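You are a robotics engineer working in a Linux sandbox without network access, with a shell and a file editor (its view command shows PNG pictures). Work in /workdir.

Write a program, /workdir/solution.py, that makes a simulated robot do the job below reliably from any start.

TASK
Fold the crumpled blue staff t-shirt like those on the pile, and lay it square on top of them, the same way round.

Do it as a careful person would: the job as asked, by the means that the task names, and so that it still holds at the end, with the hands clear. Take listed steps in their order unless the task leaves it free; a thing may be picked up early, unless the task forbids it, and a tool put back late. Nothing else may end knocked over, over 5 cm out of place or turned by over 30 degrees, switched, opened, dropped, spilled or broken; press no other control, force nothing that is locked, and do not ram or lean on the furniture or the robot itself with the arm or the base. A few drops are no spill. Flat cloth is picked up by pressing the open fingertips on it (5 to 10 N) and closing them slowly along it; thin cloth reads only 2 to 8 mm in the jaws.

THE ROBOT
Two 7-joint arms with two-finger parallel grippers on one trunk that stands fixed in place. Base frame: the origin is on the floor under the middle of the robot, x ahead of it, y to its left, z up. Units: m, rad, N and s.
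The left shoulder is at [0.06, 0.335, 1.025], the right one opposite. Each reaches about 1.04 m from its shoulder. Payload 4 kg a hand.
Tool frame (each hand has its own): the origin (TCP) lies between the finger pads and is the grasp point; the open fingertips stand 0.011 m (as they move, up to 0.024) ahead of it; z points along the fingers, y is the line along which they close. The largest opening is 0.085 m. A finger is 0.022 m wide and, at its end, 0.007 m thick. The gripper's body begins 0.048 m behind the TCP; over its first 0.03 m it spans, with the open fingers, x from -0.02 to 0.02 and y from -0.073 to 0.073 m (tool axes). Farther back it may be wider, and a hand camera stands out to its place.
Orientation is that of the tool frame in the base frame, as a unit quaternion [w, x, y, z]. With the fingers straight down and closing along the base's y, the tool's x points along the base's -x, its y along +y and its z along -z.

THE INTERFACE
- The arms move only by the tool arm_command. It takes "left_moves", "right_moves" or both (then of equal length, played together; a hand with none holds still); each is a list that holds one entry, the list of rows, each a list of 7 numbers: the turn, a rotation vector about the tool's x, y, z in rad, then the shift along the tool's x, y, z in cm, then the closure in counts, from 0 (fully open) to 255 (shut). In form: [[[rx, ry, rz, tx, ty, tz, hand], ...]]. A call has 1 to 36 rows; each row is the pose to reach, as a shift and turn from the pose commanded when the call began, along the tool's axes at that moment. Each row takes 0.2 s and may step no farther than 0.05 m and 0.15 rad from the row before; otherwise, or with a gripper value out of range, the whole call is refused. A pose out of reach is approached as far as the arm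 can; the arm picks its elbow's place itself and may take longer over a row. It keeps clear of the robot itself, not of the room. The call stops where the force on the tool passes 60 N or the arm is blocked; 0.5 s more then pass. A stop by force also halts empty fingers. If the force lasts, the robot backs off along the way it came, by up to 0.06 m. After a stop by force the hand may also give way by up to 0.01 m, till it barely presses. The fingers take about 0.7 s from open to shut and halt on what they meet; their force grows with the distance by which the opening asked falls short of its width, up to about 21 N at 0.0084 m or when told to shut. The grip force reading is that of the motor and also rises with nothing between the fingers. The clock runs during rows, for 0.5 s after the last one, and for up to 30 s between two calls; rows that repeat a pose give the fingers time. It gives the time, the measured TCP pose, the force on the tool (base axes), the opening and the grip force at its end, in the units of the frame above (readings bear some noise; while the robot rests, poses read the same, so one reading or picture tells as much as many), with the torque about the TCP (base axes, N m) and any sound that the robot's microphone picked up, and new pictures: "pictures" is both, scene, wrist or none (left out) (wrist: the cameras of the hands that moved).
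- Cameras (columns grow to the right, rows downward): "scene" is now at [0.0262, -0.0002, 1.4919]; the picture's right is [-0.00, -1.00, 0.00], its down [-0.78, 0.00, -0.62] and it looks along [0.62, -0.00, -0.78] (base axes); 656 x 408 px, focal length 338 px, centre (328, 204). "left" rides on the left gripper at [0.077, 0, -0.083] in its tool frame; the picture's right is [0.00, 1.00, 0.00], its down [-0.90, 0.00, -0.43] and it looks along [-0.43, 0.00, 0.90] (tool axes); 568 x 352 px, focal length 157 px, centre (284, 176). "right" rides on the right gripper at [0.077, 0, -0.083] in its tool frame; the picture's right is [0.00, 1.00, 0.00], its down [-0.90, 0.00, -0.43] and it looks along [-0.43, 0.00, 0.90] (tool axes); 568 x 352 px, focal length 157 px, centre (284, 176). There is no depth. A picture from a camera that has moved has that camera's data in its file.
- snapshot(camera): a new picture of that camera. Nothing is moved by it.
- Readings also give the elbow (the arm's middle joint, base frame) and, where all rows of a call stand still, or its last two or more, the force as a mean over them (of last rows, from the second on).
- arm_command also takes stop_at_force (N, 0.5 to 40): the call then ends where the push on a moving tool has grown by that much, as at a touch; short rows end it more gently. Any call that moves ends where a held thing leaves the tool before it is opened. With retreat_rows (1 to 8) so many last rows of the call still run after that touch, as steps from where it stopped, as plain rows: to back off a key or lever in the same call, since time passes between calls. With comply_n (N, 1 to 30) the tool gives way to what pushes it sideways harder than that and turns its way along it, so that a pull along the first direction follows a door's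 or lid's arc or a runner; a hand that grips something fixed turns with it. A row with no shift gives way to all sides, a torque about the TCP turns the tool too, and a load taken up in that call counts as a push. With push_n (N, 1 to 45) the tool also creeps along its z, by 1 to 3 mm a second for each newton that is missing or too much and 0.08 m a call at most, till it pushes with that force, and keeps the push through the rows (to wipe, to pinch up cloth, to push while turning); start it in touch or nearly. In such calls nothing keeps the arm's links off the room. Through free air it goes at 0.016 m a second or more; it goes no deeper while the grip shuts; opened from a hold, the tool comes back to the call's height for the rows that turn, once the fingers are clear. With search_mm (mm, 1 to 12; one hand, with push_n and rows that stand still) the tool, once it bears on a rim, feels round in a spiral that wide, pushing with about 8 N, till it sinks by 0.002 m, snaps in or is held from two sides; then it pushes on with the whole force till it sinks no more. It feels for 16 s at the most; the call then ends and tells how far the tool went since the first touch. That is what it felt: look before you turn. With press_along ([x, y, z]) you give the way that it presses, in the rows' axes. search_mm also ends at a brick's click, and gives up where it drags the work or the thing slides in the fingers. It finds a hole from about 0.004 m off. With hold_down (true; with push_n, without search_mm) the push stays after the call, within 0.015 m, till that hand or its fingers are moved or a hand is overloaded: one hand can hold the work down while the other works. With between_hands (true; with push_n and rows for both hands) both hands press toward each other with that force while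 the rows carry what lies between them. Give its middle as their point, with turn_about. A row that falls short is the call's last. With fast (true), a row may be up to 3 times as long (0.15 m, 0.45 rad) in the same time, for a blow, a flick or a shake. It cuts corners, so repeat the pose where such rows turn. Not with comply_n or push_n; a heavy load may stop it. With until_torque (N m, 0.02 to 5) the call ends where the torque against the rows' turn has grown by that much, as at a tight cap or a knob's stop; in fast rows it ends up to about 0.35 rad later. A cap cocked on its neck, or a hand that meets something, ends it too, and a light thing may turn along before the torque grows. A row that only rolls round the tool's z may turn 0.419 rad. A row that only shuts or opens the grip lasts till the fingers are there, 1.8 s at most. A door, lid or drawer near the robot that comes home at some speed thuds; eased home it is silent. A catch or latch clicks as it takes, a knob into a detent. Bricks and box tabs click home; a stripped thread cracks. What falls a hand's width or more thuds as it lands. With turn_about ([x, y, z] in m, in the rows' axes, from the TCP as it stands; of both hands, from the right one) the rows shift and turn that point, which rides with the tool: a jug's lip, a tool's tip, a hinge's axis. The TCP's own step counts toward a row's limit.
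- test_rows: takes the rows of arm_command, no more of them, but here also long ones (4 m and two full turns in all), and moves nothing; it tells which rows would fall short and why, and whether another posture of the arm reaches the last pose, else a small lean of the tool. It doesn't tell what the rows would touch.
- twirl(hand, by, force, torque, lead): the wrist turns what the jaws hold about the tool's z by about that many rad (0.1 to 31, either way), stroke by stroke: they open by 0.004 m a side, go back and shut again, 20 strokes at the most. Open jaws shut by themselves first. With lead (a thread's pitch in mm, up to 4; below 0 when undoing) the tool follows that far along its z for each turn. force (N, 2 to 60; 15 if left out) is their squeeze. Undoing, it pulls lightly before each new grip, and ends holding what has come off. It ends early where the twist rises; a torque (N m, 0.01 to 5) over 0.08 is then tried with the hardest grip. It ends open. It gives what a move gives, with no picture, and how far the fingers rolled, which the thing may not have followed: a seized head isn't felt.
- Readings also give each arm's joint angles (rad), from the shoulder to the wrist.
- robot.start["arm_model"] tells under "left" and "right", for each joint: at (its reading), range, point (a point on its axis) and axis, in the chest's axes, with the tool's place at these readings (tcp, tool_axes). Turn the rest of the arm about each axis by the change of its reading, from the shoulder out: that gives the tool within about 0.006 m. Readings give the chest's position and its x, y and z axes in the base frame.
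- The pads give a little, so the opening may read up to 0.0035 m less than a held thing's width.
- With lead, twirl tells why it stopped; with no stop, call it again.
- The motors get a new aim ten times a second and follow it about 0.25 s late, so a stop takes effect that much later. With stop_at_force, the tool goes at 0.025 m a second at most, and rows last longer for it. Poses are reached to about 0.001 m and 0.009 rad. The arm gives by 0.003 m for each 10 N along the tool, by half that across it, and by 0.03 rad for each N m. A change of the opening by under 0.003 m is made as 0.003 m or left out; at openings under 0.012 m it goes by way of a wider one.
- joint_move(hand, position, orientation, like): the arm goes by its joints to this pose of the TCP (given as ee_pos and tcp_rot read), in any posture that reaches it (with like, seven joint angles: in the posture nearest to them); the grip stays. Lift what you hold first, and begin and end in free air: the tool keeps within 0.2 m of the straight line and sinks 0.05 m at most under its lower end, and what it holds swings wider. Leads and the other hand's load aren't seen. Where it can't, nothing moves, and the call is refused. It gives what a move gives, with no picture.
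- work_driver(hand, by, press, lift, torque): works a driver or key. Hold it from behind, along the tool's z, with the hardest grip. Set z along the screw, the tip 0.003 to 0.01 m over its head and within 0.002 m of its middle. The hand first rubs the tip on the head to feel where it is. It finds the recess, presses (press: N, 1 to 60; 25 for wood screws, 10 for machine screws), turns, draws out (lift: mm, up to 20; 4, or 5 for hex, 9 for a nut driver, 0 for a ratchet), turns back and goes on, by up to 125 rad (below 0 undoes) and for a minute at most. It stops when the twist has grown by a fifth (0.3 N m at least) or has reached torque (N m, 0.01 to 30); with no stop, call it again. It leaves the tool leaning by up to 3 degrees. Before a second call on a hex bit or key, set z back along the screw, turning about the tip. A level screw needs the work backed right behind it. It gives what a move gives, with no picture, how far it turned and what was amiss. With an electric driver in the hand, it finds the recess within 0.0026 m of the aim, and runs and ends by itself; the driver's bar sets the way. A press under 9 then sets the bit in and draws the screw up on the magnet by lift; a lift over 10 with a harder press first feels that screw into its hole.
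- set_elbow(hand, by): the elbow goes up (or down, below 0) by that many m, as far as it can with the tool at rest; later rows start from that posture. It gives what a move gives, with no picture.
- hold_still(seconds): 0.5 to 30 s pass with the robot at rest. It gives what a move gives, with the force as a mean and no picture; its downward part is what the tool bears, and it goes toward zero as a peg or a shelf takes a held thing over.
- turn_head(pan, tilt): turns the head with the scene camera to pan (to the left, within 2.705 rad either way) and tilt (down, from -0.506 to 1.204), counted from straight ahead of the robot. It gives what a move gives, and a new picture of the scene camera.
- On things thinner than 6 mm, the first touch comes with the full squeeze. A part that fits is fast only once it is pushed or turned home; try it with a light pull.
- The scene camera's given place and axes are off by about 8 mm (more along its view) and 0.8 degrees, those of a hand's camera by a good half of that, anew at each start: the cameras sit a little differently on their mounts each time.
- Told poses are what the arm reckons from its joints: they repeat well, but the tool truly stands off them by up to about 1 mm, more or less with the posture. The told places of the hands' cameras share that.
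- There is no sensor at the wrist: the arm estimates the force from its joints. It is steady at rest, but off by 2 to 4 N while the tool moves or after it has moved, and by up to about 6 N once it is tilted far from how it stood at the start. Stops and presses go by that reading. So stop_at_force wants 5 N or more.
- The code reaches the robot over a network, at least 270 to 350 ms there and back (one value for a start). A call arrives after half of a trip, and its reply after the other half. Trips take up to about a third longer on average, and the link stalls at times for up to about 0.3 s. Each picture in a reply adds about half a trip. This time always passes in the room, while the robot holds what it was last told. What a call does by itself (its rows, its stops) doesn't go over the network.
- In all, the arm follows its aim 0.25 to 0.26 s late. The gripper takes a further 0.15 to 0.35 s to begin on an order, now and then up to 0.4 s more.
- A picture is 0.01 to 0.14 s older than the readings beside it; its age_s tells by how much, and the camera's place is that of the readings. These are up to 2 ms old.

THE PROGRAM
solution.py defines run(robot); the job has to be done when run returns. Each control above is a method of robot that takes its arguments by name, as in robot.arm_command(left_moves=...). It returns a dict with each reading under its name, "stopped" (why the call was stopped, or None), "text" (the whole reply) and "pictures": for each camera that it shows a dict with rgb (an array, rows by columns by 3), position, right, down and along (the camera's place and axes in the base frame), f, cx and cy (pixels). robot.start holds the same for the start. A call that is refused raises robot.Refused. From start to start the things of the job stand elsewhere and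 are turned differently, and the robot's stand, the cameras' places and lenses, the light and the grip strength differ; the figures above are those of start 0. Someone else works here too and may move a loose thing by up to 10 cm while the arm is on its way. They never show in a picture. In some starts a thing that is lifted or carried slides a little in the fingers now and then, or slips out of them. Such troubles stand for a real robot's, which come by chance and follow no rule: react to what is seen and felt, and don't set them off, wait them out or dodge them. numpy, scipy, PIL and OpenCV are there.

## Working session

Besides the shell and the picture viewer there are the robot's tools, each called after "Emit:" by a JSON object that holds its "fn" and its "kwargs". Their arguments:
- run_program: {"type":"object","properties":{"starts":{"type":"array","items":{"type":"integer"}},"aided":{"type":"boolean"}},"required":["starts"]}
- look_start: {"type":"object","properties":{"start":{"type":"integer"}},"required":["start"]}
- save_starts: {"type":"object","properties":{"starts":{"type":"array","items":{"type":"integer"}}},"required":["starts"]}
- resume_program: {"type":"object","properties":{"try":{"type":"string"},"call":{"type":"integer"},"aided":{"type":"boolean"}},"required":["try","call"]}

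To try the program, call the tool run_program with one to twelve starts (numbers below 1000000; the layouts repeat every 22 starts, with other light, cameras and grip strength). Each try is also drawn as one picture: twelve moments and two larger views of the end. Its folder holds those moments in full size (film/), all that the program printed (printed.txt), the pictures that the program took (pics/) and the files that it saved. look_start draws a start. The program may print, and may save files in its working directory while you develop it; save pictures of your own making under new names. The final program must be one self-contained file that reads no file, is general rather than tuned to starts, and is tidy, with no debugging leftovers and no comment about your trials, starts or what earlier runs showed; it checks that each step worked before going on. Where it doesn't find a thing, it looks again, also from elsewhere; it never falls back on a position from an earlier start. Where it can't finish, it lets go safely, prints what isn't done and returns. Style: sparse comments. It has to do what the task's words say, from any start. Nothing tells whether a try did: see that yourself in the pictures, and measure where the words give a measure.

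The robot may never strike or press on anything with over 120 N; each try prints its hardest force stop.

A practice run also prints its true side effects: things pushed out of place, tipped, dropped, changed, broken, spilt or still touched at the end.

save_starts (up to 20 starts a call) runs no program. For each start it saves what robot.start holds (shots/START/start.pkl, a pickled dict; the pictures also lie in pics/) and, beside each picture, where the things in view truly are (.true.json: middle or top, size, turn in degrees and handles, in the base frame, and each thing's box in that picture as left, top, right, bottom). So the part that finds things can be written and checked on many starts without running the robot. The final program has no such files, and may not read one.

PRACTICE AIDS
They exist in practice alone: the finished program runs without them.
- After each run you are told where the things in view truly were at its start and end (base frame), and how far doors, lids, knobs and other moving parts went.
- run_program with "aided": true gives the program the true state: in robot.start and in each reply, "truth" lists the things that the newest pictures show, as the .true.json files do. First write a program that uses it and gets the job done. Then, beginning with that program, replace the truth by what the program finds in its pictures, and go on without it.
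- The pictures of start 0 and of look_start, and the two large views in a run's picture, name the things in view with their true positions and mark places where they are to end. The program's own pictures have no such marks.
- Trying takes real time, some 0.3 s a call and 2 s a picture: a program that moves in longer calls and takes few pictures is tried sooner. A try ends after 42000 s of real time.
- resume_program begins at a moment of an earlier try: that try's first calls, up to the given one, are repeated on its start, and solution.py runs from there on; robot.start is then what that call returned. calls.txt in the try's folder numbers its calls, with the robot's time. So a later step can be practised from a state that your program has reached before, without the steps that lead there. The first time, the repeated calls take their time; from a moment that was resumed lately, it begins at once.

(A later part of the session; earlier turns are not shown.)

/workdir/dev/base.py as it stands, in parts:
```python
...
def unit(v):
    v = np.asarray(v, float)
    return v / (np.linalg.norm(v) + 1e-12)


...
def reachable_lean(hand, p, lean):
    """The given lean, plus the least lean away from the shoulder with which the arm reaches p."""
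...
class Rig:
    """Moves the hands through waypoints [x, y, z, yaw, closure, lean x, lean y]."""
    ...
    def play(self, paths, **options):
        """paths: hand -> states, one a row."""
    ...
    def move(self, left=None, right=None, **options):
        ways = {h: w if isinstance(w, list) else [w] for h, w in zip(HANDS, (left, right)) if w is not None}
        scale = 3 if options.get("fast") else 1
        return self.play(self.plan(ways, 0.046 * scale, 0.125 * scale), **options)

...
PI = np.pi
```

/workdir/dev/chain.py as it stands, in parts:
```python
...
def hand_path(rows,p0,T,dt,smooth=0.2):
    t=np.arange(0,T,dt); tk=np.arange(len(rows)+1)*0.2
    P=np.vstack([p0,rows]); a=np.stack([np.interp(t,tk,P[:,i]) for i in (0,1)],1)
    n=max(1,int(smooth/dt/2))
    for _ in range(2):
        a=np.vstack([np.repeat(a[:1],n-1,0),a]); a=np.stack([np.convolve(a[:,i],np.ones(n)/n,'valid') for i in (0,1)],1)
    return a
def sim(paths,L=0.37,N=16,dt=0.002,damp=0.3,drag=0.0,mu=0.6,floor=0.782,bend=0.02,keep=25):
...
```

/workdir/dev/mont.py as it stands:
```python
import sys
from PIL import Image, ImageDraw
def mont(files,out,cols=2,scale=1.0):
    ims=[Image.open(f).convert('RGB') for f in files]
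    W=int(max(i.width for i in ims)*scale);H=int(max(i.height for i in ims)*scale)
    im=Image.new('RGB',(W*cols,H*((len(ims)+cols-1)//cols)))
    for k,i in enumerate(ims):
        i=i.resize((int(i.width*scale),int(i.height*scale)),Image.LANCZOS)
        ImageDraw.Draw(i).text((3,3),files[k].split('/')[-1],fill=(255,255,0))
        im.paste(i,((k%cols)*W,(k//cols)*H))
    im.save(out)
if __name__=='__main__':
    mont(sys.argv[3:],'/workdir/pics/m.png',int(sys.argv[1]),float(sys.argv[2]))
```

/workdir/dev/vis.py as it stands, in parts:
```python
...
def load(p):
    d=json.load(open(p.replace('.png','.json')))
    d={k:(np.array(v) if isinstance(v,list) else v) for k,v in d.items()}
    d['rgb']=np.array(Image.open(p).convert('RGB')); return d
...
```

```bash
cd /workdir; cat dev/e6.py; cat dev/e7.py; cat dev/vis.py; cat dev/show.py; cat dev/mock.py; cat runs/009_start0/printed.txt | tail -60
```

```text
def pinch2(g, z=0.7645, open_=130, rows=2, **spots):
    g.move(**{h: [dict(p=[*xy, z + 0.05], yaw=yaw, grip=open_)] for h, (xy, yaw) in spots.items()})
    g.move(**{h: [dict(z=z, step=0.03)] for h in spots})
    g.say('down')
    r = g.move(**{h: dict(grip=SHUT, rows=rows) for h in spots}, push_n=6)
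    g.say('pinch')


def both(g, legs, **k):
    return g.move(left=legs('left'), right=legs('right'), **k)


def run(robot):
    g = Rig(robot)
    g.move(left=dict(p=[0.6, 0.36, 0.95], yaw=PI / 2), right=dict(p=[0.52, -0.1, 0.95], yaw=-PI / 2))
    pinch2(g, left=([0.658, 0.390], PI / 2 - 0.1), right=([0.602, -0.077], -PI / 2 - 0.2))
    g.move(left=[dict(dp=[0.01, 0, 0.02]), dict(p=[0.75, 0.36, 0.92], yaw=PI / 2), dict(p=[0.95, 0.36, 1.29])],
           right=[dict(dp=[0.01, 0, 0.02]), dict(p=[0.72, -0.15, 0.92], yaw=-PI / 2), dict(p=[0.95, -0.22, 1.29])], pictures='scene')
    g.say('up')
    g.move(left=dict(dp=[0, 0.025, 0], step=0.005), right=dict(dp=[0, -0.025, 0]), stop_at_force=5, pictures='scene')
    g.say('stretched')
    y = {h: g.at[h][1] - 0.002 * SIDE[h] for h in HANDS}
    both(g, lambda h: [dict(p=[1.02, y[h], 1.27]), dict(p=[1.0, y[h], 1.22]), dict(p=[0.56, y[h], 0.81]), dict(p=[0.505, y[h], 0.772], step=0.03)], pictures='scene')
    g.say('laid')
    both(g, lambda h: [dict(grip=150), dict(dp=[-0.025, 0.01 * SIDE[h], 0.01]), dict(dp=[0, 0, 0.1]), dict(p=[0.5, 0.6 * SIDE[h], 1.0])], pictures='scene')
    g.say('A')
    c, neck = own(g)[:, :2], np.array(shirt(g)['neck'][:2])
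    e = unit(c[1] - c[0]); u = np.array([-e[1], e[0]])
    hem = c[1] - 0.107 * e + 0.02 * u
    top = neck + 0.143 * e - 0.025 * u
    print(e, hem, top)
    e = unit(top - hem); e = np.array([e[1], -e[0]])
    a = np.arctan2(e[1], e[0])
    g.move(left=dict(p=[*top, 0.95]), right=dict(p=[*hem, 0.95]))
    pinch2(g, left=(top, PI / 2 + a), right=(hem, -PI / 2 + a))
    P = {'left': top, 'right': hem}
    both(g, lambda h: [dict(p=[*(P[h] - 0.01 * e), 0.785]), dict(p=[*(P[h] - 0.215 * e), 0.985])], pictures='scene')
    g.say('up')
    both(g, lambda h: [dict(p=[*(P[h] - 0.215 * e), 0.96]), dict(p=[*(P[h] - 0.05 * e), 0.80]), dict(p=[*(P[h] - 0.012 * e), 0.774], step=0.03)], pictures='scene')
    g.say('laid')
    both(g, lambda h: [dict(grip=150), dict(dp=[0.025, 0.01 * SIDE[h], 0.01]), dict(dp=[0, 0, 0.1]), dict(p=[0.5, 0.6 * SIDE[h], 1.0])], pictures='scene')
    g.say('B')

def run(robot):
    g = Rig(robot)
    Y = {'left': -0.378, 'right': -0.63}
    g.move(left=dict(p=[0.5, 0.05, 1.0], yaw=PI, lean=[0.43, 0]), right=dict(p=[0.75, 0.05, 1.0], yaw=-PI, lean=[0.43, 0]))
    g.say('cross')
    g.move(left=dict(p=[0.47, 0.2, 1.15]), right=dict(p=[0.72, 0.2, 1.15]), pictures='scene')
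    g.say('up')
    g.move(left=[dict(p=[0.52, -0.05, 1.18], yaw=0.75 * PI), dict(p=[0.56, Y['left'], 1.18], yaw=PI / 2)],
           right=[dict(p=[0.70, -0.23, 1.18], yaw=-1.25 * PI), dict(p=[0.56, Y['right'], 1.18], yaw=-1.5 * PI)], pictures='scene')
    g.say('turned')
    for xe, dx, L in ((0.76, 0.1, 0.0), (0.76, 0.1, 0.9), (0.76, 0.1, 1.15), (0.72, 0.12, 0.0), (0.72, 0.12, 0.9)):
        lean = {'left': L * unit([1, -1.1]), 'right': [0.5, 0]}
        g.move(**{h: dict(p=[xe - 2 * dx, Y[h], 1.2], lean=lean[h]) for h in HANDS})
        pts = [(xe - dx, 1.2), (xe, 1.2), (xe, 1.2), (xe, 1.07), (xe - 0.03, 0.97), (xe - 0.08, 0.92)]
        paths = {h: [np.r_[x, Y[h], z, g.at[h][3:]] for x, z in pts] for h in HANDS}
        t = g.read['clock']
        print(np.round([np.linalg.norm(reachable_lean('left', s[:3], s[5:])) for s in [g.at['left']] + paths['left']], 2), np.round(g.read['left_joint angles'], 2))
        g.play(paths, fast=True)
        print(xe, dx, L, 'took', round(g.read['clock'] - t, 2), np.round(g.read['left_joint angles'], 2))
        g.say('swing')
    print(g.read['text'][-600:])
import numpy as np, cv2, json, pickle
from PIL import Image
def load(p):
    d=json.load(open(p.replace('.png','.json')))
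    d={k:(np.array(v) if isinstance(v,list) else v) for k,v in d.items()}
    d['rgb']=np.array(Image.open(p).convert('RGB')); return d
def proj(pic,P):
    d=np.asarray(P,float)-pic['position']
    z=d@pic['along']
    return np.stack([pic['cx']+pic['f']*(d@pic['right'])/z,pic['cy']+pic['f']*(d@pic['down'])/z],-1)
def top(pic,z=0.742,x=(0.3,1.3),y=(-0.9,0.8),res=0.002,grid=True):
    xs=np.arange(x[1],x[0],-res); ys=np.arange(y[1],y[0],-res)
    X,Y=np.meshgrid(xs,ys,indexing='ij')
    uv=proj(pic,np.stack([X,Y,np.full_like(X,z)],-1)).astype(np.float32)
    im=cv2.remap(pic['rgb'],uv[...,0]-.5,uv[...,1]-.5,cv2.INTER_CUBIC)
    if grid:
        for gx in np.arange(np.ceil(x[0]*10)/10,x[1],0.1):
            r=int(round((x[1]-gx)/res))
            cv2.putText(im,f'{gx:.1f}',(0,r+4),0,0.4,(255,255,0),1)
            for gy in np.arange(np.ceil(y[0]*10)/10,y[1],0.1):
                c=int(round((y[1]-gy)/res)); cv2.circle(im,(c,r),1,(255,0,0),-1)
        for gy in np.arange(np.ceil(y[0]*10)/10,y[1],0.1):
            c=int(round((y[1]-gy)/res)); cv2.putText(im,f'{gy:.1f}',(c-12,12),0,0.4,(255,255,0),1)
    return im
import sys,glob
from vis import *
from mont import mont
# show.py run topIdx small1,small2,...   (indices among saved pictures, by name)
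run=glob.glob(f'/workdir/runs/{sys.argv[1]}*')[0]
fs=sorted(glob.glob(run+'/pics/*.png'))
print(' '.join(f.split('/')[-1][:-4] for f in fs))
sc=[f for f in fs if 'scene' in f]
pick=lambda s: sc[int(s)] if s.lstrip('-').isdigit() else f'{run}/pics/{s}.png'
rows=[]
if sys.argv[2]!='x':
    tops=[top(load(pick(s)),x=(0.4,1.2),y=(-0.72,0.56),res=0.0016) for s in sys.argv[2].split(',')]
    if len(tops)%2: tops.append(tops[0]*0)
    rows+=[np.hstack(tops[i:i+2]) for i in range(0,len(tops),2)]
if len(sys.argv)>3:
    W=rows[0].shape[1] if rows else 1600
    ims=[cv2.resize(load(pick(s))['rgb'],(W//3,W//3*408//656),interpolation=cv2.INTER_AREA) for s in sys.argv[3].split(',')]
    while len(ims)%3: ims.append(ims[0]*0)
    for i in range(0,len(ims),3):
        r=np.hstack(ims[i:i+3]); rows.append(np.pad(r,((0,0),(0,W-r.shape[1]),(0,0))))
Image.fromarray(np.vstack(rows)).save('/workdir/pics/t.png')
import pickle, json, numpy as np, sys
from scipy.spatial.transform import Rotation as Rot
class Mock:
    class Refused(Exception): pass
    def __init__(s,i):
        s.start=pickle.load(open(f'/workdir/shots/{i}/start.pkl','rb'))
        s.start['truth']=json.load(open(f'/workdir/shots/{i}/pics/000_scene.true.json'))['things']
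        s.r=dict(s.start); s.n=0
    def arm_command(s,**k):
        m=3 if k.get('fast') else 1
        for h in ('left','right'):
            if h+'_moves' not in k: continue
            rows=np.array(k[h+'_moves'][0],float); assert 1<=len(rows)<=36
            a=np.vstack([np.zeros(7),rows]); R=Rot.from_rotvec(a[:,:3])
            dt=(R[:-1].inv()*R[1:]).magnitude().max(); dp=np.linalg.norm(np.diff(a[:,3:6],axis=0),axis=1).max()
            if dt>0.15*m or dp>5*m: print('REFUSED',h,dt,dp)
            w,x,y,z=s.r[h+'_tcp_rot']; R0=Rot.from_quat([x,y,z,w])
            s.r[h+'_ee_pos']=list(s.r[h+'_ee_pos']+R0.apply(rows[-1,3:6]/100))
            x,y,z,w=(R0*R[-1]).as_quat(); s.r[h+'_tcp_rot']=[w,x,y,z]
            s.r[h+'_finger_gap']=max(0.004,0.085*(1-rows[-1,6]/255))
        s.r['clock']+=0.2*len(rows)+0.9
        return dict(s.r)
    def turn_head(s,**k): return dict(s.r)
    def hold_still(s,**k): return dict(s.r)
    def snapshot(s,**k): return dict(s.r)
if __name__=='__main__':
    sys.path.insert(0,'/workdir'); import solution
    for i in sys.argv[1:]: solution.run(Mock(int(i)))
[cross] t=5.9 real=3 
   l p=[0.5, 0.05, 1.0] F=[0.4, 1.6, 0.0] gap=0.0852 gf=0.1
   r p=[0.75, 0.05, 1.001] F=[-0.8, 0.0, 2.3] gap=0.0852 gf=0.1
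[up] t=7.8 real=4 
   l p=[0.47, 0.2, 1.15] F=[1.6, 1.2, -0.1] gap=0.0852 gf=0.1
   r p=[0.72, 0.199, 1.149] F=[1.1, -1.5, 0.2] gap=0.0852 gf=0.0
[turned] t=13.7 real=8 
   l p=[0.56, -0.378, 1.18] F=[1.1, 2.5, 2.9] gap=0.0852 gf=0.1
   r p=[0.56, -0.631, 1.18] F=[0.2, 1.1, 0.1] gap=0.0852 gf=0.1
[0.92 1.11 1.41 1.41 1.2  1.   0.83] [ 0.86  0.83 -0.39  0.5   0.38  0.92  0.5 ]
0.76 0.1 0.0 took 4.3 [ 0.78  1.2  -0.32  0.54  0.41  0.6   0.56]
[swing] t=19.7 real=11 
   l p=[0.679, -0.377, 0.914] F=[0.8, 4.3, 1.4] gap=0.0852 gf=0.2
   r p=[0.682, -0.63, 0.92] F=[-1.5, 0.0, 0.7] gap=0.0852 gf=0.0
[0.93 1.12 1.41 1.41 1.2  1.   0.9 ] [ 0.93  0.82 -0.32  0.5   0.48  0.93  0.44]
0.76 0.1 0.9 took 3.2 [ 0.77  1.16 -0.3   0.69  0.53  0.44  0.43]
[swing] t=26.2 real=15 
   l p=[0.681, -0.377, 0.919] F=[2.2, 2.9, -2.2] gap=0.0852 gf=0.0
   r p=[0.682, -0.63, 0.921] F=[-0.4, 0.0, 0.8] gap=0.0852 gf=0.0
[1.15 1.15 1.41 1.41 1.2  1.15 1.15] [ 0.98  0.66 -0.09  0.98  0.58  0.4   0.16]
0.76 0.1 1.15 took 4.1 [ 0.93  1.1   0.18  1.02  0.39 -0.14  0.19]
[swing] t=32.7 real=18 
   l p=[0.679, -0.378, 0.918] F=[4.0, 4.8, 1.4] gap=0.0852 gf=0.0
   r p=[0.682, -0.629, 0.92] F=[-0.3, -0.2, 0.3] gap=0.0852 gf=0.1
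[0.81 0.99 1.27 1.27 1.07 0.89 0.73] [ 1.    0.76 -0.15  0.52  0.14  1.07  0.5 ]
0.72 0.12 0.0 took 4.2 [ 0.85  1.16 -0.14  0.5   0.16  0.75  0.64]
[swing] t=40.0 real=22 
   l p=[0.641, -0.378, 0.921] F=[2.4, 3.3, 1.1] gap=0.0852 gf=0.1
   r p=[0.641, -0.63, 0.92] F=[-0.5, -1.5, 0.4] gap=0.0852 gf=0.0
[0.9  1.   1.27 1.27 1.07 0.9  0.9 ] [ 1.12  0.68 -0.01  0.72  0.3   0.88  0.36]
0.72 0.12 0.9 took 3.5 [ 0.89  1.05 -0.03  0.87  0.24  0.32  0.49]
[swing] t=46.7 real=25 
   l p=[0.64, -0.379, 0.921] F=[-0.5, 2.2, 1.3] gap=0.0852 gf=0.1
   r p=[0.641, -0.63, 0.92] F=[-1.0, -0.4, -0.7] gap=0.0852 gf=0.1
491, 1.2319]
right_ee_pos: [0.6328, -0.6297, 0.9344]
right_tcp_rot: [0.175, -0.684, 0.685, -0.177]
right_force: [-1.0, -0.4, -0.7]
right_wrist_torque: [0.04, -0.18, 0.0]
right_finger_gap: 0.0852
right_gripper_force: 0.1
right_joint angles: [-0.576, 0.628, 0.07, 1.475, -0.527, 0.684, -0.595]
right_elbow: [0.265, -0.469, 1.3649]
left joints allow a turn about the tool's z of: [2.967, -4.363]
right joints allow a turn about the tool's z of: [2.793, -4.712]
chest position: [-0.0001, -0.0, 1.0248]
chest axes: [[1.0, -0.0001, 0.0], [0.0001, 1.0, 0.0], [0.0, 0.0, 1.0]]
head pan, tilt: [-0.002, 0.897]
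```

View /workdir/start0/pics/000_scene.png

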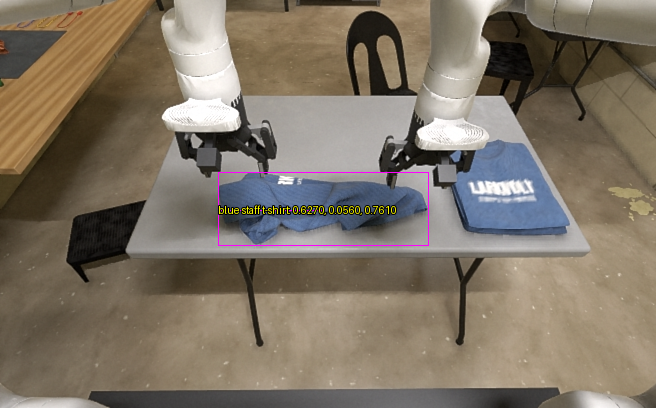

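```bash
cd /workdir/dev; python3 show.py 008 -4,-1 -3,-2,-1; cat ../runs/008_start0/calls.txt | cut -c1-150; cat ../shots/0/pics/000_scene.true.json; cat chain2.py
```

```text
018_left 018_right 018_scene 024_scene 025_scene 026_scene 027_scene 034_scene 035_scene 036_scene
1 5.9 s arm_command
2 7.7 s arm_command
3 15.2 s arm_command
4 19.6 s arm_command
5 22.5 s arm_command
6 25.1 s arm_command
7 29.1 s arm_command
8 30.9 s arm_command
9 32.5 s arm_command
10 38.0 s arm_command
11 44.6 s arm_command
12 49.3 s arm_command
13 51.7 s arm_command
14 52.9 s arm_command
15 55.8 s arm_command
16 61.0 s arm_command
17 63.0 s arm_command
18 69.0 s arm_command
19 75.2 s arm_command
20 79.0 s arm_command
21 81.7 s arm_command
22 82.9 s arm_command
23 89.8 s arm_command
24 92.4 s arm_command
25 95.0 s arm_command
26 100.4 s arm_command
{"time_s": 0.0, "things": [{"name": "blue staff t-shirt", "centre": [0.627, 0.056, 0.761], "corners": [[0.678, -0.258, 0.749], [0.667, 0.298, 0.783], [0.495, 0.183, 0.751], [0.607, -0.284, 0.754]], "top_z": 0.801, "own_corners": [[0.542, -0.045, 0.742], [0.545, -0.078, 0.742], [0.507, 0.159, 0.742], [0.59, 0.282, 0.747]], "lies_open": 0.27, "neck": [0.721, 0.218, 0.745], "box": [218, 172, 428, 245]}]}from chain import *
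import itertools,cv2
cases=[];paths=[];dr=[]
V=((0,0.2,1.0),(1.0,0.2,1.0),(0,0.4,1.0),(1.0,0.4,1.0),(0.3,0.3,1.15))
xe=0.75
for fw,hold,drop in itertools.product(([.1,.1],[.1,.1,.1],[.12,.12],[.05,.12,.12],[-.07,-.07,-.04,.09,.09,.0],[-.08,-.08,0,.09,.09],[-.06,-.06,-.06,.1,.1],[-.07,-.07,.07,.07,.07],[-.07,-.07,-.07,.07,.07,.07]),(0,1),
        ([(0,.13),(.03,.1)],[(0,.07),(0.0,.14)],[(0,.10),(.05,.1)],[(0,.03),(0.0,.14),(0.05,0.05)])):
    x=xe-sum(fw); p0=[x,1.18]; rows=[]
    for d in fw: x+=d; rows.append([x,1.18])
    rows+=[[xe,1.18]]*hold
    for bx,bz in drop: rows.append([rows[-1][0]-bx,rows[-1][1]-bz])
    a=np.array(rows[-1]); b=np.array([0.58,0.815]); m=3; rows+=[list(a+(b-a)*(i+1)/m) for i in range(m)]
    for drag,sm,ts in V:
        h=hand_path(np.array(rows),p0,3.4,0.002,sm); h=h[(np.arange(len(h))/ts).astype(int)]
        paths.append(h); dr.append(drag)
    cases.append((fw,hold,drop))
o=sim(np.array(paths),drag=np.array(dr)); K=len(V)
sc=o[-1,:,-1,0].reshape(-1,K); mx=o[:,:,-1,0].max(0).reshape(-1,K)
order=np.argsort(-sc.min(1))
for i in order[:12]: print(cases[i],np.round(mx[i],2),np.round(sc[i],3))
im=np.full((400,1500,3),255,np.uint8)
for j,i in enumerate(order[:3]):
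    for t in range(0,len(o),2):
        pts=(o[t,i*K+4]-[0.35,1.25])*[700,-700]+[j*500,0]; cv2.polylines(im,[pts.astype(np.int32)],False,(255-t*3,0,t*3),1,cv2.LINE_AA)
cv2.imwrite('../pics/t.png',im)
```

View /workdir/pics/t.png

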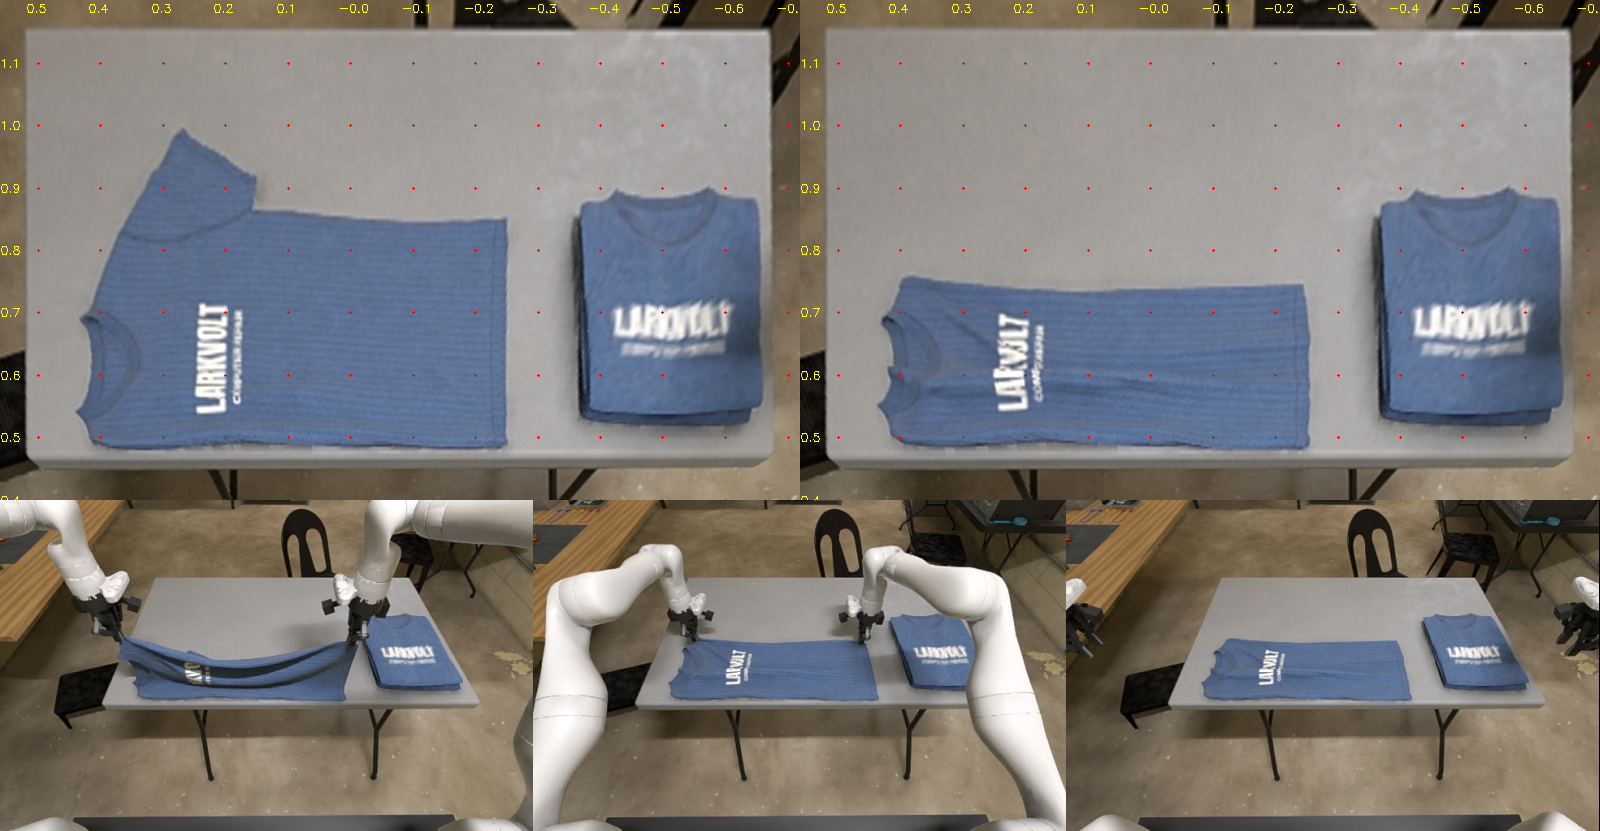

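```bash
cd /workdir; cat > dev/e8.py <<'EOF'

def run(robot):
    g = Rig(robot)
    y = -0.378
    g.move(left=dict(p=[0.5, 0.05, 1.1], yaw=PI / 2), right=dict(p=[0.5, -0.7, 1.1], yaw=-PI / 2))
    rad = unit([1, -1.1])
    cases = []
    for L in (0.9, 1.1):
        for xa, xb in ((0.46, 0.56), (0.52, 0.62), (0.58, 0.68), (0.62, 0.72), (0.66, 0.72)):
            cases.append(([xa, y, 1.16, L], [xb, y, 1.16, L]))
    for x in (0.62, 0.68, 0.72):
        cases.append(([x, y, 1.16, 1.0], [x, y, 1.03, 1.0]))
    cases.append(([0.62, y, 1.16, 1.0], [0.62, y, 1.16, 1.3]))
    for a, b in cases:
        st = lambda v: np.r_[v[:3], PI / 2, 255, v[3] * rad]
        g.move(left=dict(p=a[:3], lean=a[3] * rad, grip=255))
        qa = np.array(g.read['left_joint angles'])
        g.play({'left': [st(b)]}, fast=True)
        qb = np.array(g.read['left_joint angles'])
        t = g.read['clock']
        g.play({'left': [st(a), st(b)] * 6}, fast=True)
        dt = (g.read['clock'] - t - 0.88) / 12
        qc = np.array(g.read['left_joint angles'])
        print(a, b, 'leans', np.round([np.linalg.norm(reachable_lean('left', v[:3], v[3] * rad)) for v in (a, b)], 2), 'row %.3f' % dt, 'dq', np.round(qb - qa, 2), 'q', np.round(qb, 2), 'drift', np.round(np.abs(qc - qb).max(), 2), 'v %.2f' % (np.abs(qb - qa).max() / dt))
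EOF
cat dev/base.py dev/e8.py > solution.py; python3 - <<'EOF'
import pickle
s=pickle.load(open('/workdir/shots/0/start.pkl','rb'))
print(s['arm_model']['left'])
EOF
```

```text
{'at': [0.01379, 0.29356, -0.58486, 1.43641, 0.16127, 1.45979, 2.54556], 'range': [[-3.05433, 3.05433], [-2.19911, 2.19911], [-3.05433, 3.05433], [0.03491, 2.53073], [-3.05433, 3.05433], [-2.04204, 2.04204], [-3.05433, 3.05433]], 'point': [[0.06, 0.33, -0.1284], [0.0601, 0.3354, 0.0], [0.121, 0.3409, 0.2014], [0.1785, 0.3348, 0.4038], [0.3464, 0.2132, 0.3817], [0.4334, 0.1539, 0.3699], [0.4333, 0.1537, 0.2025]], 'axis': [[0.0, 0.0, -1.0], [0.0137, 0.9999, 0.0], [0.2894, -0.004, 0.9572], [0.5398, 0.8265, -0.1598], [0.8222, -0.5584, -0.1108], [0.5618, 0.8273, -0.0002], [-0.0001, -0.0001, -1.0]], 'slides': [False, False, False, False, False, False, False], 'tcp': [0.4333, 0.1537, 0.0604], 'tool_axes': [[-1.0, 0.0006, 0.0001], [0.0006, 1.0, -0.0001], [-0.0001, -0.0001, -1.0]]}
```

Emit:
{"fn": "run_program", "kwargs": {"starts": [0], "aided": true}}

```text
start 0: the program crashed; ended at 104 s after 37 calls; force stops 0; side effects: none; picture: runs/010_start0/film.png
truly, at the start (base frame, m): blue staff t-shirt middle [0.627, 0.056, 0.761], its own corners (two of the hem, then the upper outer ends) [[0.542, -0.045, 0.742], [0.545, -0.078, 0.742], [0.507, 0.159, 0.742], [0.59, 0.282, 0.747]], the middle of its top edge [0.721, 0.218, 0.745], 27% lying open
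truly, at the end (base frame, m): blue staff t-shirt middle [0.627, 0.056, 0.761], its own corners (two of the hem, then the upper outer ends) [[0.542, -0.045, 0.742], [0.545, -0.078, 0.742], [0.507, 0.159, 0.742], [0.59, 0.282, 0.747]], the middle of its top edge [0.721, 0.218, 0.745], 27% lying open; folded blue t-shirt middle [0.71, -0.504, 0.769], turned -89.0 degrees; folded blue t-shirt middle [0.716, -0.512, 0.749], turned -91.0 degrees
1.16, 0.9] [0.68, -0.378, 1.16, 0.9] leans [0.9  1.09] row 0.335 dq [-0.14  0.1  -0.1  -0.03  0.04 -0.26  0.08] q [ 0.79  0.96 -0.3   0.49  0.38  0.62  0.58] drift 0.21 v 0.76
[0.62, -0.378, 1.16, 0.9] [0.72, -0.378, 1.16, 0.9] leans [0.97 1.2 ] row 0.402 dq [-0.12  0.12 -0.07 -0.04 -0.03 -0.31  0.12] q [ 0.78  1.   -0.15  0.49  0.16  0.46  0.7 ] drift 0.01 v 0.76
[0.66, -0.378, 1.16, 0.9] [0.72, -0.378, 1.16, 0.9] leans [1.05 1.2 ] row 0.252 dq [-0.07  0.07 -0.04 -0.01 -0.01 -0.2   0.06] q [ 0.78  0.99 -0.14  0.5   0.17  0.45  0.68] drift 0.01 v 0.81
[0.46, -0.378, 1.16, 1.1] [0.56, -0.378, 1.16, 1.1] leans [1.1 1.1] row 0.360 dq [-0.31  0.1  -0.27 -0.24 -0.08  0.08  0.25] q [1.05 0.7  0.09 0.99 0.28 0.39 0.35] drift 0.05 v 0.87
[0.52, -0.378, 1.16, 1.1] [0.62, -0.378, 1.16, 1.1] leans [1.1 1.1] row 0.352 dq [-0.24  0.16 -0.22 -0.3  -0.07  0.11  0.23] q [ 0.92  0.8  -0.04  0.8   0.25  0.47  0.49] drift 0.06 v 0.84
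[0.58, -0.378, 1.16, 1.1] [0.68, -0.378, 1.16, 1.1] leans [1.1 1.1] row 0.552 dq [-0.17  0.22 -0.19 -0.44 -0.08  0.2   0.26] q [ 0.81  0.95 -0.19  0.5   0.26  0.61  0.62] drift 0.01 v 0.79
[0.62, -0.378, 1.16, 1.1] [0.72, -0.378, 1.16, 1.1] leans [1.1 1.2] row 0.427 dq [-0.13  0.21 -0.14 -0.33 -0.04  0.02  0.21] q [ 0.77  1.01 -0.22  0.47  0.27  0.49  0.66] drift 0.01 v 0.77
[0.66, -0.378, 1.16, 1.1] [0.72, -0.378, 1.16, 1.1] leans [1.1 1.2] row 0.193 dq [-0.07  0.12 -0.08 -0.17 -0.03 -0.05  0.12] q [ 0.76  1.01 -0.25  0.46  0.28  0.5   0.67] drift 0.02 v 0.86
[0.62, -0.378, 1.16, 1.0] [0.62, -0.378, 1.03, 1.0] leans [1. 1.] row 0.468 dq [ 0.04  0.03  0.13  0.38  0.06 -0.41 -0.17] q [ 0.91  0.89 -0.05  0.95  0.36  0.31  0.37] drift 0.05 v 0.87
Traceback (most recent call last):
  File "solution.py", line 200, in run
    g.play({'left': [st(a), st(b)] * 6}, fast=True)
    ~~~~~~^^^^^^^^^^^^^^^^^^^^^^^^^^^^^^^^^^^^^^^^^
  File "solution.py", line 99, in play
    reply = self.take(self.robot.arm_command(**moves, **options))
                      ~~~~~~~~~~~~~~~~~~~~~~^^^^^^^^^^^^^^^^^^^^
Refused: row 1 steps farther than a row can; nothing moved
```

```bash
cd /workdir; head -8 runs/010_start0/printed.txt; cat dev/chain.py
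```

```text
[0.46, -0.378, 1.16, 0.9] [0.56, -0.378, 1.16, 0.9] leans [0.9 0.9] row 0.385 dq [-0.15  0.17 -0.09 -0.32 -0.09  0.11  0.24] q [ 0.95  0.82 -0.21  0.61  0.4   0.86  0.43] drift 0.02 v 0.83
[0.52, -0.378, 1.16, 0.9] [0.62, -0.378, 1.16, 0.9] leans [0.9  0.97] row 0.377 dq [-0.13  0.16 -0.07 -0.25 -0.06 -0.01  0.18] q [ 0.87  0.9  -0.23  0.51  0.36  0.79  0.52] drift 0.02 v 0.66
[0.58, -0.378, 1.16, 0.9] [0.68, -0.378, 1.16, 0.9] leans [0.9  1.09] row 0.335 dq [-0.14  0.1  -0.1  -0.03  0.04 -0.26  0.08] q [ 0.79  0.96 -0.3   0.49  0.38  0.62  0.58] drift 0.21 v 0.76
[0.62, -0.378, 1.16, 0.9] [0.72, -0.378, 1.16, 0.9] leans [0.97 1.2 ] row 0.402 dq [-0.12  0.12 -0.07 -0.04 -0.03 -0.31  0.12] q [ 0.78  1.   -0.15  0.49  0.16  0.46  0.7 ] drift 0.01 v 0.76
[0.66, -0.378, 1.16, 0.9] [0.72, -0.378, 1.16, 0.9] leans [1.05 1.2 ] row 0.252 dq [-0.07  0.07 -0.04 -0.01 -0.01 -0.2   0.06] q [ 0.78  0.99 -0.14  0.5   0.17  0.45  0.68] drift 0.01 v 0.81
[0.46, -0.378, 1.16, 1.1] [0.56, -0.378, 1.16, 1.1] leans [1.1 1.1] row 0.360 dq [-0.31  0.1  -0.27 -0.24 -0.08  0.08  0.25] q [1.05 0.7  0.09 0.99 0.28 0.39 0.35] drift 0.05 v 0.87
[0.52, -0.378, 1.16, 1.1] [0.62, -0.378, 1.16, 1.1] leans [1.1 1.1] row 0.352 dq [-0.24  0.16 -0.22 -0.3  -0.07  0.11  0.23] q [ 0.92  0.8  -0.04  0.8   0.25  0.47  0.49] drift 0.06 v 0.84
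[0.58, -0.378, 1.16, 1.1] [0.68, -0.378, 1.16, 1.1] leans [1.1 1.1] row 0.552 dq [-0.17  0.22 -0.19 -0.44 -0.08  0.2   0.26] q [ 0.81  0.95 -0.19  0.5   0.26  0.61  0.62] drift 0.01 v 0.79
import numpy as np
def hand_path(rows,p0,T,dt,smooth=0.2):
    t=np.arange(0,T,dt); tk=np.arange(len(rows)+1)*0.2
    P=np.vstack([p0,rows]); a=np.stack([np.interp(t,tk,P[:,i]) for i in (0,1)],1)
    n=max(1,int(smooth/dt/2))
    for _ in range(2):
        a=np.vstack([np.repeat(a[:1],n-1,0),a]); a=np.stack([np.convolve(a[:,i],np.ones(n)/n,'valid') for i in (0,1)],1)
    return a
def sim(paths,L=0.37,N=16,dt=0.002,damp=0.3,drag=0.0,mu=0.6,floor=0.782,bend=0.02,keep=25):
    # paths: B x T x 2
    B=len(paths); l=L/N
    x=paths[:,0][:,None,:]+np.stack([np.zeros(N+1),-np.arange(N+1)*l],1)[None]; v=np.zeros_like(x)
    w=np.ones(N+1); w[0]=0; out=[]
    damp=np.broadcast_to(damp,(B,))[:,None,None]; drag=np.broadcast_to(drag,(B,))[:,None,None]
    EI=9.81*bend**3
    for k in range(paths.shape[1]):
        d2=x[:,2:]-2*x[:,1:-1]+x[:,:-2]; f=np.zeros_like(x); f[:,2:]-=d2; f[:,1:-1]+=2*d2; f[:,:-2]-=d2
        v+=dt*(np.array([0,-9.81])+f*EI/l**4-damp*v-drag*v*np.linalg.norm(v,axis=2,keepdims=True))
        p=x+v*dt; p[:,0]=paths[:,k]
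        for it in range(6):
            for s in (0,1):
                i=np.arange(s,N,2); d=p[:,i+1]-p[:,i]; n=np.linalg.norm(d,axis=2,keepdims=True); c=d*(1-l/n)/(w[i]+w[i+1])[None,:,None]
                p[:,i]+=c*w[i][None,:,None]; p[:,i+1]-=c*w[i+1][None,:,None]
        pen=np.maximum(floor-p[...,1],0); p[...,1]+=pen; dx=p[...,0]-x[...,0]; p[...,0]-=np.sign(dx)*np.minimum(abs(dx),mu*pen)
        v=(p-x)/dt; x=p
        if k%keep==0: out.append(x.copy())
    return np.array(out)
if __name__=='__main__':
    import itertools,cv2
    cases=[];paths=[];dr=[]
    for n,D,hold,zs,(bx,bz) in itertools.product((2,3,4),(0.22,0.3),(0,1),(1.17,),((0.0,0.07),(0.04,0.07),(0.04,0.11),(0.08,0.07),(0.08,0.11))):
        if D/n>0.149: continue
        xe=0.74; rows=[[xe-D+D*(i+1)/n,zs] for i in range(n)]+[[xe,zs]]*hold
        rows+=[[xe-bx,zs-bz],[xe-2*bx,zs-2*bz]]
        a=np.array(rows[-1]); b=np.array([0.54,0.815]); m=int(np.ceil(np.linalg.norm(a-b)/0.1)); rows+=[list(a+(b-a)*(i+1)/m) for i in range(m)]
        for drag,sm in ((0,0.2),(2,0.2),(0,0.4),(2,0.4)):
            paths.append(hand_path(np.array(rows),[xe-D,zs],3.0,0.002,sm)); dr.append(drag)
        cases.append((n,D,hold,bx,bz))
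    o=sim(np.array(paths),drag=np.array(dr))
    for i,c in enumerate(cases):
        s=o[:,4*i:4*i+4]
        print(c,'max',np.round(s[:,:,-1,0].max(0),2),'end',np.round(s[-1,:,-1,0],3))
```

```bash
cd /workdir/dev; cat > chain3.py <<'EOF'
from chain import *
import itertools,cv2
cases=[];paths=[];dr=[]
V=((0,0.2,1.0),(1.5,0.2,1.0),(0,0.4,1.0),(1.5,0.4,1.0),(0.5,0.3,1.15),(0.5,0.3,0.93))
xe=0.72; z0=1.175
a=.06
for fw,drop in itertools.product(([-a,-a,0,a,a],[-a,-a,a,a,a],[a,a,0,-a,-a,0,a,a],[a,a,a,-a,-a,-a,a,a,a],[a,a,a,-a,-a,0,a,a],[a,a,-a,-a,-a,a,a,a],[a,a,0,-a,-a,a,a]),
        ([(0,0),(0,.11),(.03,.1)],[(0,.05),(0.0,.11),(.04,.08)],[(0,.11),(.0,.11)],[(0,0),(0.04,.10),(0.04,0.1)],[(0,0),(0,0),(0.0,.11),(0.03,0.1)],[(0,-.03),(0.0,.11),(0.0,0.11)])):
    x=xe-sum(fw); p0=[x,z0]; rows=[]
    for d in fw: x+=d; rows.append([x,z0])
    for bx,bz in drop: rows.append([rows[-1][0]-bx,rows[-1][1]-bz])
    p=np.array(rows[-1]); b=np.array([0.60,0.815]); m=3; rows+=[list(p+(b-p)*(i+1)/m) for i in range(m)]
    for drag,sm,ts in V:
        h=hand_path(np.array(rows),p0,4.6,0.002,sm); h=h[np.minimum((np.arange(2000)/ts).astype(int),len(h)-1)]
        paths.append(h); dr.append(drag)
    cases.append((fw,drop))
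o=sim(np.array(paths),drag=np.array(dr)); K=len(V)
sc=o[-1,:,-1,0].reshape(-1,K); mx=o[:,:,-1,0].max(0).reshape(-1,K)
order=np.argsort(-sc.min(1))
for i in order[:14]: print(cases[i],np.round(mx[i],2),np.round(sc[i],3))
im=np.full((400,1500,3),255,np.uint8)
for j,i in enumerate(order[:3]):
    for t in range(0,len(o),2):
        pts=(o[t,i*K+4]-[0.3,1.25])*[700,-700]+[j*500,0]; cv2.polylines(im,[pts.astype(np.int32)],False,(255-t*3,0,t*3),1,cv2.LINE_AA)
cv2.imwrite('../pics/t.png',im)
EOF
time python3 chain3.py
```

```text
([0.06, 0.06, 0, -0.06, -0.06, 0.06, 0.06], [(0, 0), (0, 0.11), (0.03, 0.1)]) [1.01 0.91 0.98 0.89 0.94 0.94] [0.891 0.907 0.892 0.89  0.87  0.921]
([0.06, 0.06, 0, -0.06, -0.06, 0.06, 0.06], [(0, -0.03), (0.0, 0.11), (0.0, 0.11)]) [1.02 0.92 0.99 0.91 0.94 0.96] [0.909 0.911 0.903 0.897 0.854 0.933]
([-0.06, -0.06, 0, 0.06, 0.06], [(0, 0), (0, 0.11), (0.03, 0.1)]) [0.96 0.9  0.94 0.89 0.87 0.94] [0.9   0.899 0.895 0.882 0.846 0.919]
([0.06, 0.06, 0.06, -0.06, -0.06, -0.06, 0.06, 0.06, 0.06], [(0, 0.11), (0.0, 0.11)]) [1.01 0.88 0.98 0.84 0.85 0.98] [0.929 0.88  0.921 0.839 0.835 0.957]
([0.06, 0.06, 0.06, -0.06, -0.06, 0, 0.06, 0.06], [(0, 0), (0, 0.11), (0.03, 0.1)]) [1.03 0.93 1.01 0.91 0.9  0.99] [0.884 0.915 0.879 0.902 0.829 0.915]
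([-0.06, -0.06, 0, 0.06, 0.06], [(0, -0.03), (0.0, 0.11), (0.0, 0.11)]) [0.97 0.91 0.94 0.89 0.87 0.95] [0.899 0.894 0.89  0.88  0.823 0.925]
([0.06, 0.06, -0.06, -0.06, -0.06, 0.06, 0.06, 0.06], [(0, 0.11), (0.0, 0.11)]) [1.   0.85 0.99 0.82 0.88 0.97] [0.941 0.852 0.931 0.82  0.853 0.958]
([-0.06, -0.06, 0.06, 0.06, 0.06], [(0, 0.05), (0.0, 0.11), (0.04, 0.08)]) [0.95 0.85 0.94 0.82 0.88 0.88] [0.917 0.848 0.908 0.818 0.85  0.88 ]
([-0.06, -0.06, 0.06, 0.06, 0.06], [(0, 0), (0, 0.11), (0.03, 0.1)]) [0.96 0.9  0.94 0.89 0.87 0.95] [0.887 0.887 0.881 0.877 0.816 0.906]
([0.06, 0.06, 0, -0.06, -0.06, 0, 0.06, 0.06], [(0, 0), (0, 0.11), (0.03, 0.1)]) [1.01 0.92 0.99 0.9  0.87 0.98] [0.882 0.906 0.877 0.893 0.815 0.907]
([0.06, 0.06, 0, -0.06, -0.06, 0, 0.06, 0.06], [(0, 0.05), (0.0, 0.11), (0.04, 0.08)]) [1.   0.87 0.98 0.81 0.88 0.88] [0.916 0.867 0.912 0.81  0.85  0.849]
([0.06, 0.06, 0.06, -0.06, -0.06, -0.06, 0.06, 0.06, 0.06], [(0, 0.05), (0.0, 0.11), (0.04, 0.08)]) [0.99 0.9  0.97 0.87 0.84 0.97] [0.864 0.884 0.862 0.867 0.808 0.911]
([0.06, 0.06, -0.06, -0.06, -0.06, 0.06, 0.06, 0.06], [(0, 0.05), (0.0, 0.11), (0.04, 0.08)]) [0.98 0.89 0.98 0.88 0.87 0.97] [0.874 0.876 0.879 0.868 0.803 0.916]
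([0.06, 0.06, 0.06, -0.06, -0.06, 0, 0.06, 0.06], [(0, -0.03), (0.0, 0.11), (0.0, 0.11)]) [1.04 0.94 1.01 0.91 0.89 1.  ] [0.898 0.91  0.884 0.898 0.801 0.93 ]
real	0m3.905s
user	0m3.902s
sys	0m0.054s
```

```bash
cd /workdir/dev; cat > chain4.py <<'EOF'
from chain import *
import sys,cv2
A,B,H=0.421,0.314,0.326
def planar(x,z,y,sy,span):
    dx,dy,dz=x-0.06,y-sy,z-1.025
    r=np.hypot(dx,dy); D=np.hypot(r,dz); s=span(D)
    el=np.arctan2(dz,r)
    wel=el+np.arccos(np.clip((D*D+s*s-H*H)/(2*D*s),-1,1))
    hel=el-np.arccos(np.clip((D*D+H*H-s*s)/(2*D*H),-1,1))
    up=wel+np.arccos((s*s+A*A-B*B)/(2*s*A)); bend=np.pi-np.arccos((A*A+B*B-s*s)/(2*A*B))
    return np.stack([np.arctan2(dy,dx),up,bend,up-bend-hel],-1),hel+np.pi/2,D
DM=float(sys.argv[1]); NP=int(sys.argv[2])
L=lambda x,z: planar(x,z,-0.378,0.335,lambda D:0.718-0.27*(DM-D))
R=lambda x,z: planar(x,z,-0.63,-0.335,lambda D:0.62+0.5*(D-0.74))
V=((0,0.2,1.0),(1.5,0.2,1.0),(0,0.4,1.0),(1.5,0.4,1.0),(0.5,0.3,1.08),(0.5,0.3,0.92))
z0=1.175
def rows_of(v):
    x=v[:NP+4]; z=np.r_[[z0]*NP,v[NP+4:]]
    p=np.c_[x,z]; b=np.array([0.58,0.815])
    return np.vstack([p,[p[-1]+(b-p[-1])*(i+1)/3 for i in range(3)]])
def cost(vs,ret=False):
    paths=[];pen=[]
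    for v in vs:
        p=rows_of(v); ql,_,D=L(*p.T); qr,_,_=R(*p.T)
        dq=np.maximum(np.abs(np.diff(ql,axis=0)).max(1),np.abs(np.diff(qr,axis=0)).max(1))[:-3]
        pen.append(np.maximum(dq-0.155,0).sum()*1.5+np.maximum(D-DM,0).sum()*10+np.maximum(p[:,1]-1.21,0).sum()*5)
        for drag,sm,ts in V:
            h=hand_path(p[1:],p[0],4.6,0.002,sm); paths.append(h[np.minimum((np.arange(int((NP+10)*100))/ts).astype(int),len(h)-1)])
    o=sim(np.array(paths),drag=np.array([d[0] for d in V]*len(vs)),N=12); K=len(V)
    sc=o[-1,:,-1,0].reshape(-1,K)
    if ret: return sc,o
    return -(0.6*sc.min(1)+0.4*sc.mean(1))+np.array(pen)
xe=0.06+np.sqrt(DM**2-.713**2-.1**2)
seq={4:[-.06,-.06,0,.06,.06],5:[0,-.06,-.06,0,.06,.06],6:[.06,.06,0,-.06,-.06,.06,.06],7:[.06,.06,0,-.06,-.06,0,.06,.06]}[NP]
x=xe-0.02-sum(seq)+np.r_[0,np.cumsum(seq)]
m=np.r_[x,xe-0.01,xe-0.02,z0,z0-0.03,z0-0.14,z0-0.25]
C=np.eye(len(m))*0.012**2; rng=np.random.default_rng(0)
for it in range(45):
    vs=rng.multivariate_normal(m,C,60); c=cost(vs); e=vs[np.argsort(c)[:12]]
    C=0.75*C+0.25*(e-m).T@(e-m)/12; m=e.mean(0)
sc,o=cost([m],True); p=rows_of(m)
np.set_printoptions(precision=3,suppress=True,linewidth=150)
print(DM,NP,sc[0],cost([m])); print(np.c_[p,L(*p.T)[1],R(*p.T)[1],np.r_[0,np.abs(np.diff(L(*p.T)[0],axis=0)).max(1)],np.r_[0,np.abs(np.diff(R(*p.T)[0],axis=0)).max(1)]])
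EOF
(python3 chain4.py 0.99 4; python3 chain4.py 0.99 7) > /tmp/a.txt & (python3 chain4.py 1.015 4; python3 chain4.py 1.015 7) > /tmp/b.txt; wait; cat /tmp/a.txt /tmp/b.txt
```

```text
0.99 4 [0.941 0.935 0.943 0.912 0.936 0.941] [-0.921]
[[0.691 1.175 1.159 0.771 0.    0.   ]
 [0.618 1.175 1.042 0.718 0.121 0.148]
 [0.576 1.175 0.986 0.693 0.057 0.078]
 [0.655 1.175 1.098 0.744 0.115 0.151]
 [0.727 1.154 1.2   0.769 0.14  0.153]
 [0.725 1.193 1.254 0.828 0.027 0.042]
 [0.733 1.067 1.1   0.645 0.105 0.151]
 [0.707 0.938 0.921 0.442 0.094 0.144]
 [0.665 0.897 0.81  0.338 0.065 0.075]
 [0.622 0.856 0.709 0.234 0.051 0.063]
 [0.58  0.815 0.619 0.131 0.039 0.052]]
0.99 7 [0.943 0.94  0.94  0.933 0.942 0.94 ] [-0.936]
[[0.6   1.175 1.018 0.707 0.    0.   ]
 [0.671 1.175 1.124 0.756 0.109 0.139]
 [0.71  1.175 1.196 0.787 0.076 0.086]
 [0.699 1.175 1.174 0.778 0.024 0.026]
 [0.629 1.175 1.058 0.725 0.121 0.145]
 [0.571 1.175 0.981 0.69  0.079 0.106]
 [0.649 1.175 1.089 0.74  0.111 0.147]
 [0.722 1.155 1.191 0.766 0.138 0.153]
 [0.726 1.187 1.246 0.819 0.024 0.025]
 [0.742 1.074 1.128 0.665 0.111 0.15 ]
 [0.705 0.926 0.909 0.425 0.095 0.153]
 [0.663 0.889 0.802 0.327 0.063 0.074]
 [0.622 0.852 0.706 0.229 0.05  0.063]
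 [0.58  0.815 0.619 0.131 0.04  0.053]]
1.015 4 [0.942 0.939 0.942 0.94  0.943 0.939] [-0.94]
[[0.709 1.175 1.223 0.786 0.    0.   ]
 [0.636 1.175 1.095 0.731 0.129 0.152]
 [0.628 1.175 1.082 0.725 0.013 0.017]
 [0.7   1.175 1.205 0.778 0.124 0.149]
 [0.767 1.149 1.325 0.799 0.152 0.151]
 [0.757 1.205 1.389 0.874 0.05  0.069]
 [0.764 1.072 1.215 0.685 0.1   0.148]
 [0.734 0.966 1.032 0.51  0.074 0.091]
 [0.682 0.916 0.884 0.384 0.089 0.1  ]
 [0.631 0.865 0.756 0.257 0.066 0.081]
 [0.58  0.815 0.643 0.131 0.049 0.064]]
1.015 7 [0.943 0.938 0.943 0.94  0.941 0.941] [-0.939]
[[0.658 1.175 1.129 0.746 0.    0.   ]
 [0.698 1.175 1.202 0.777 0.073 0.086]
 [0.761 1.175 1.348 0.831 0.148 0.146]
 [0.702 1.175 1.21  0.78  0.14  0.137]
 [0.652 1.175 1.12  0.742 0.09  0.105]
 [0.607 1.175 1.052 0.712 0.068 0.088]
 [0.678 1.175 1.164 0.761 0.112 0.141]
 [0.743 1.154 1.269 0.783 0.134 0.142]
 [0.747 1.183 1.323 0.831 0.025 0.023]
 [0.773 1.09  1.263 0.72  0.12  0.145]
 [0.738 0.951 1.032 0.497 0.089 0.126]
 [0.685 0.906 0.883 0.375 0.094 0.103]
 [0.633 0.86  0.755 0.253 0.07  0.086]
 [0.58  0.815 0.643 0.131 0.053 0.07 ]]
```

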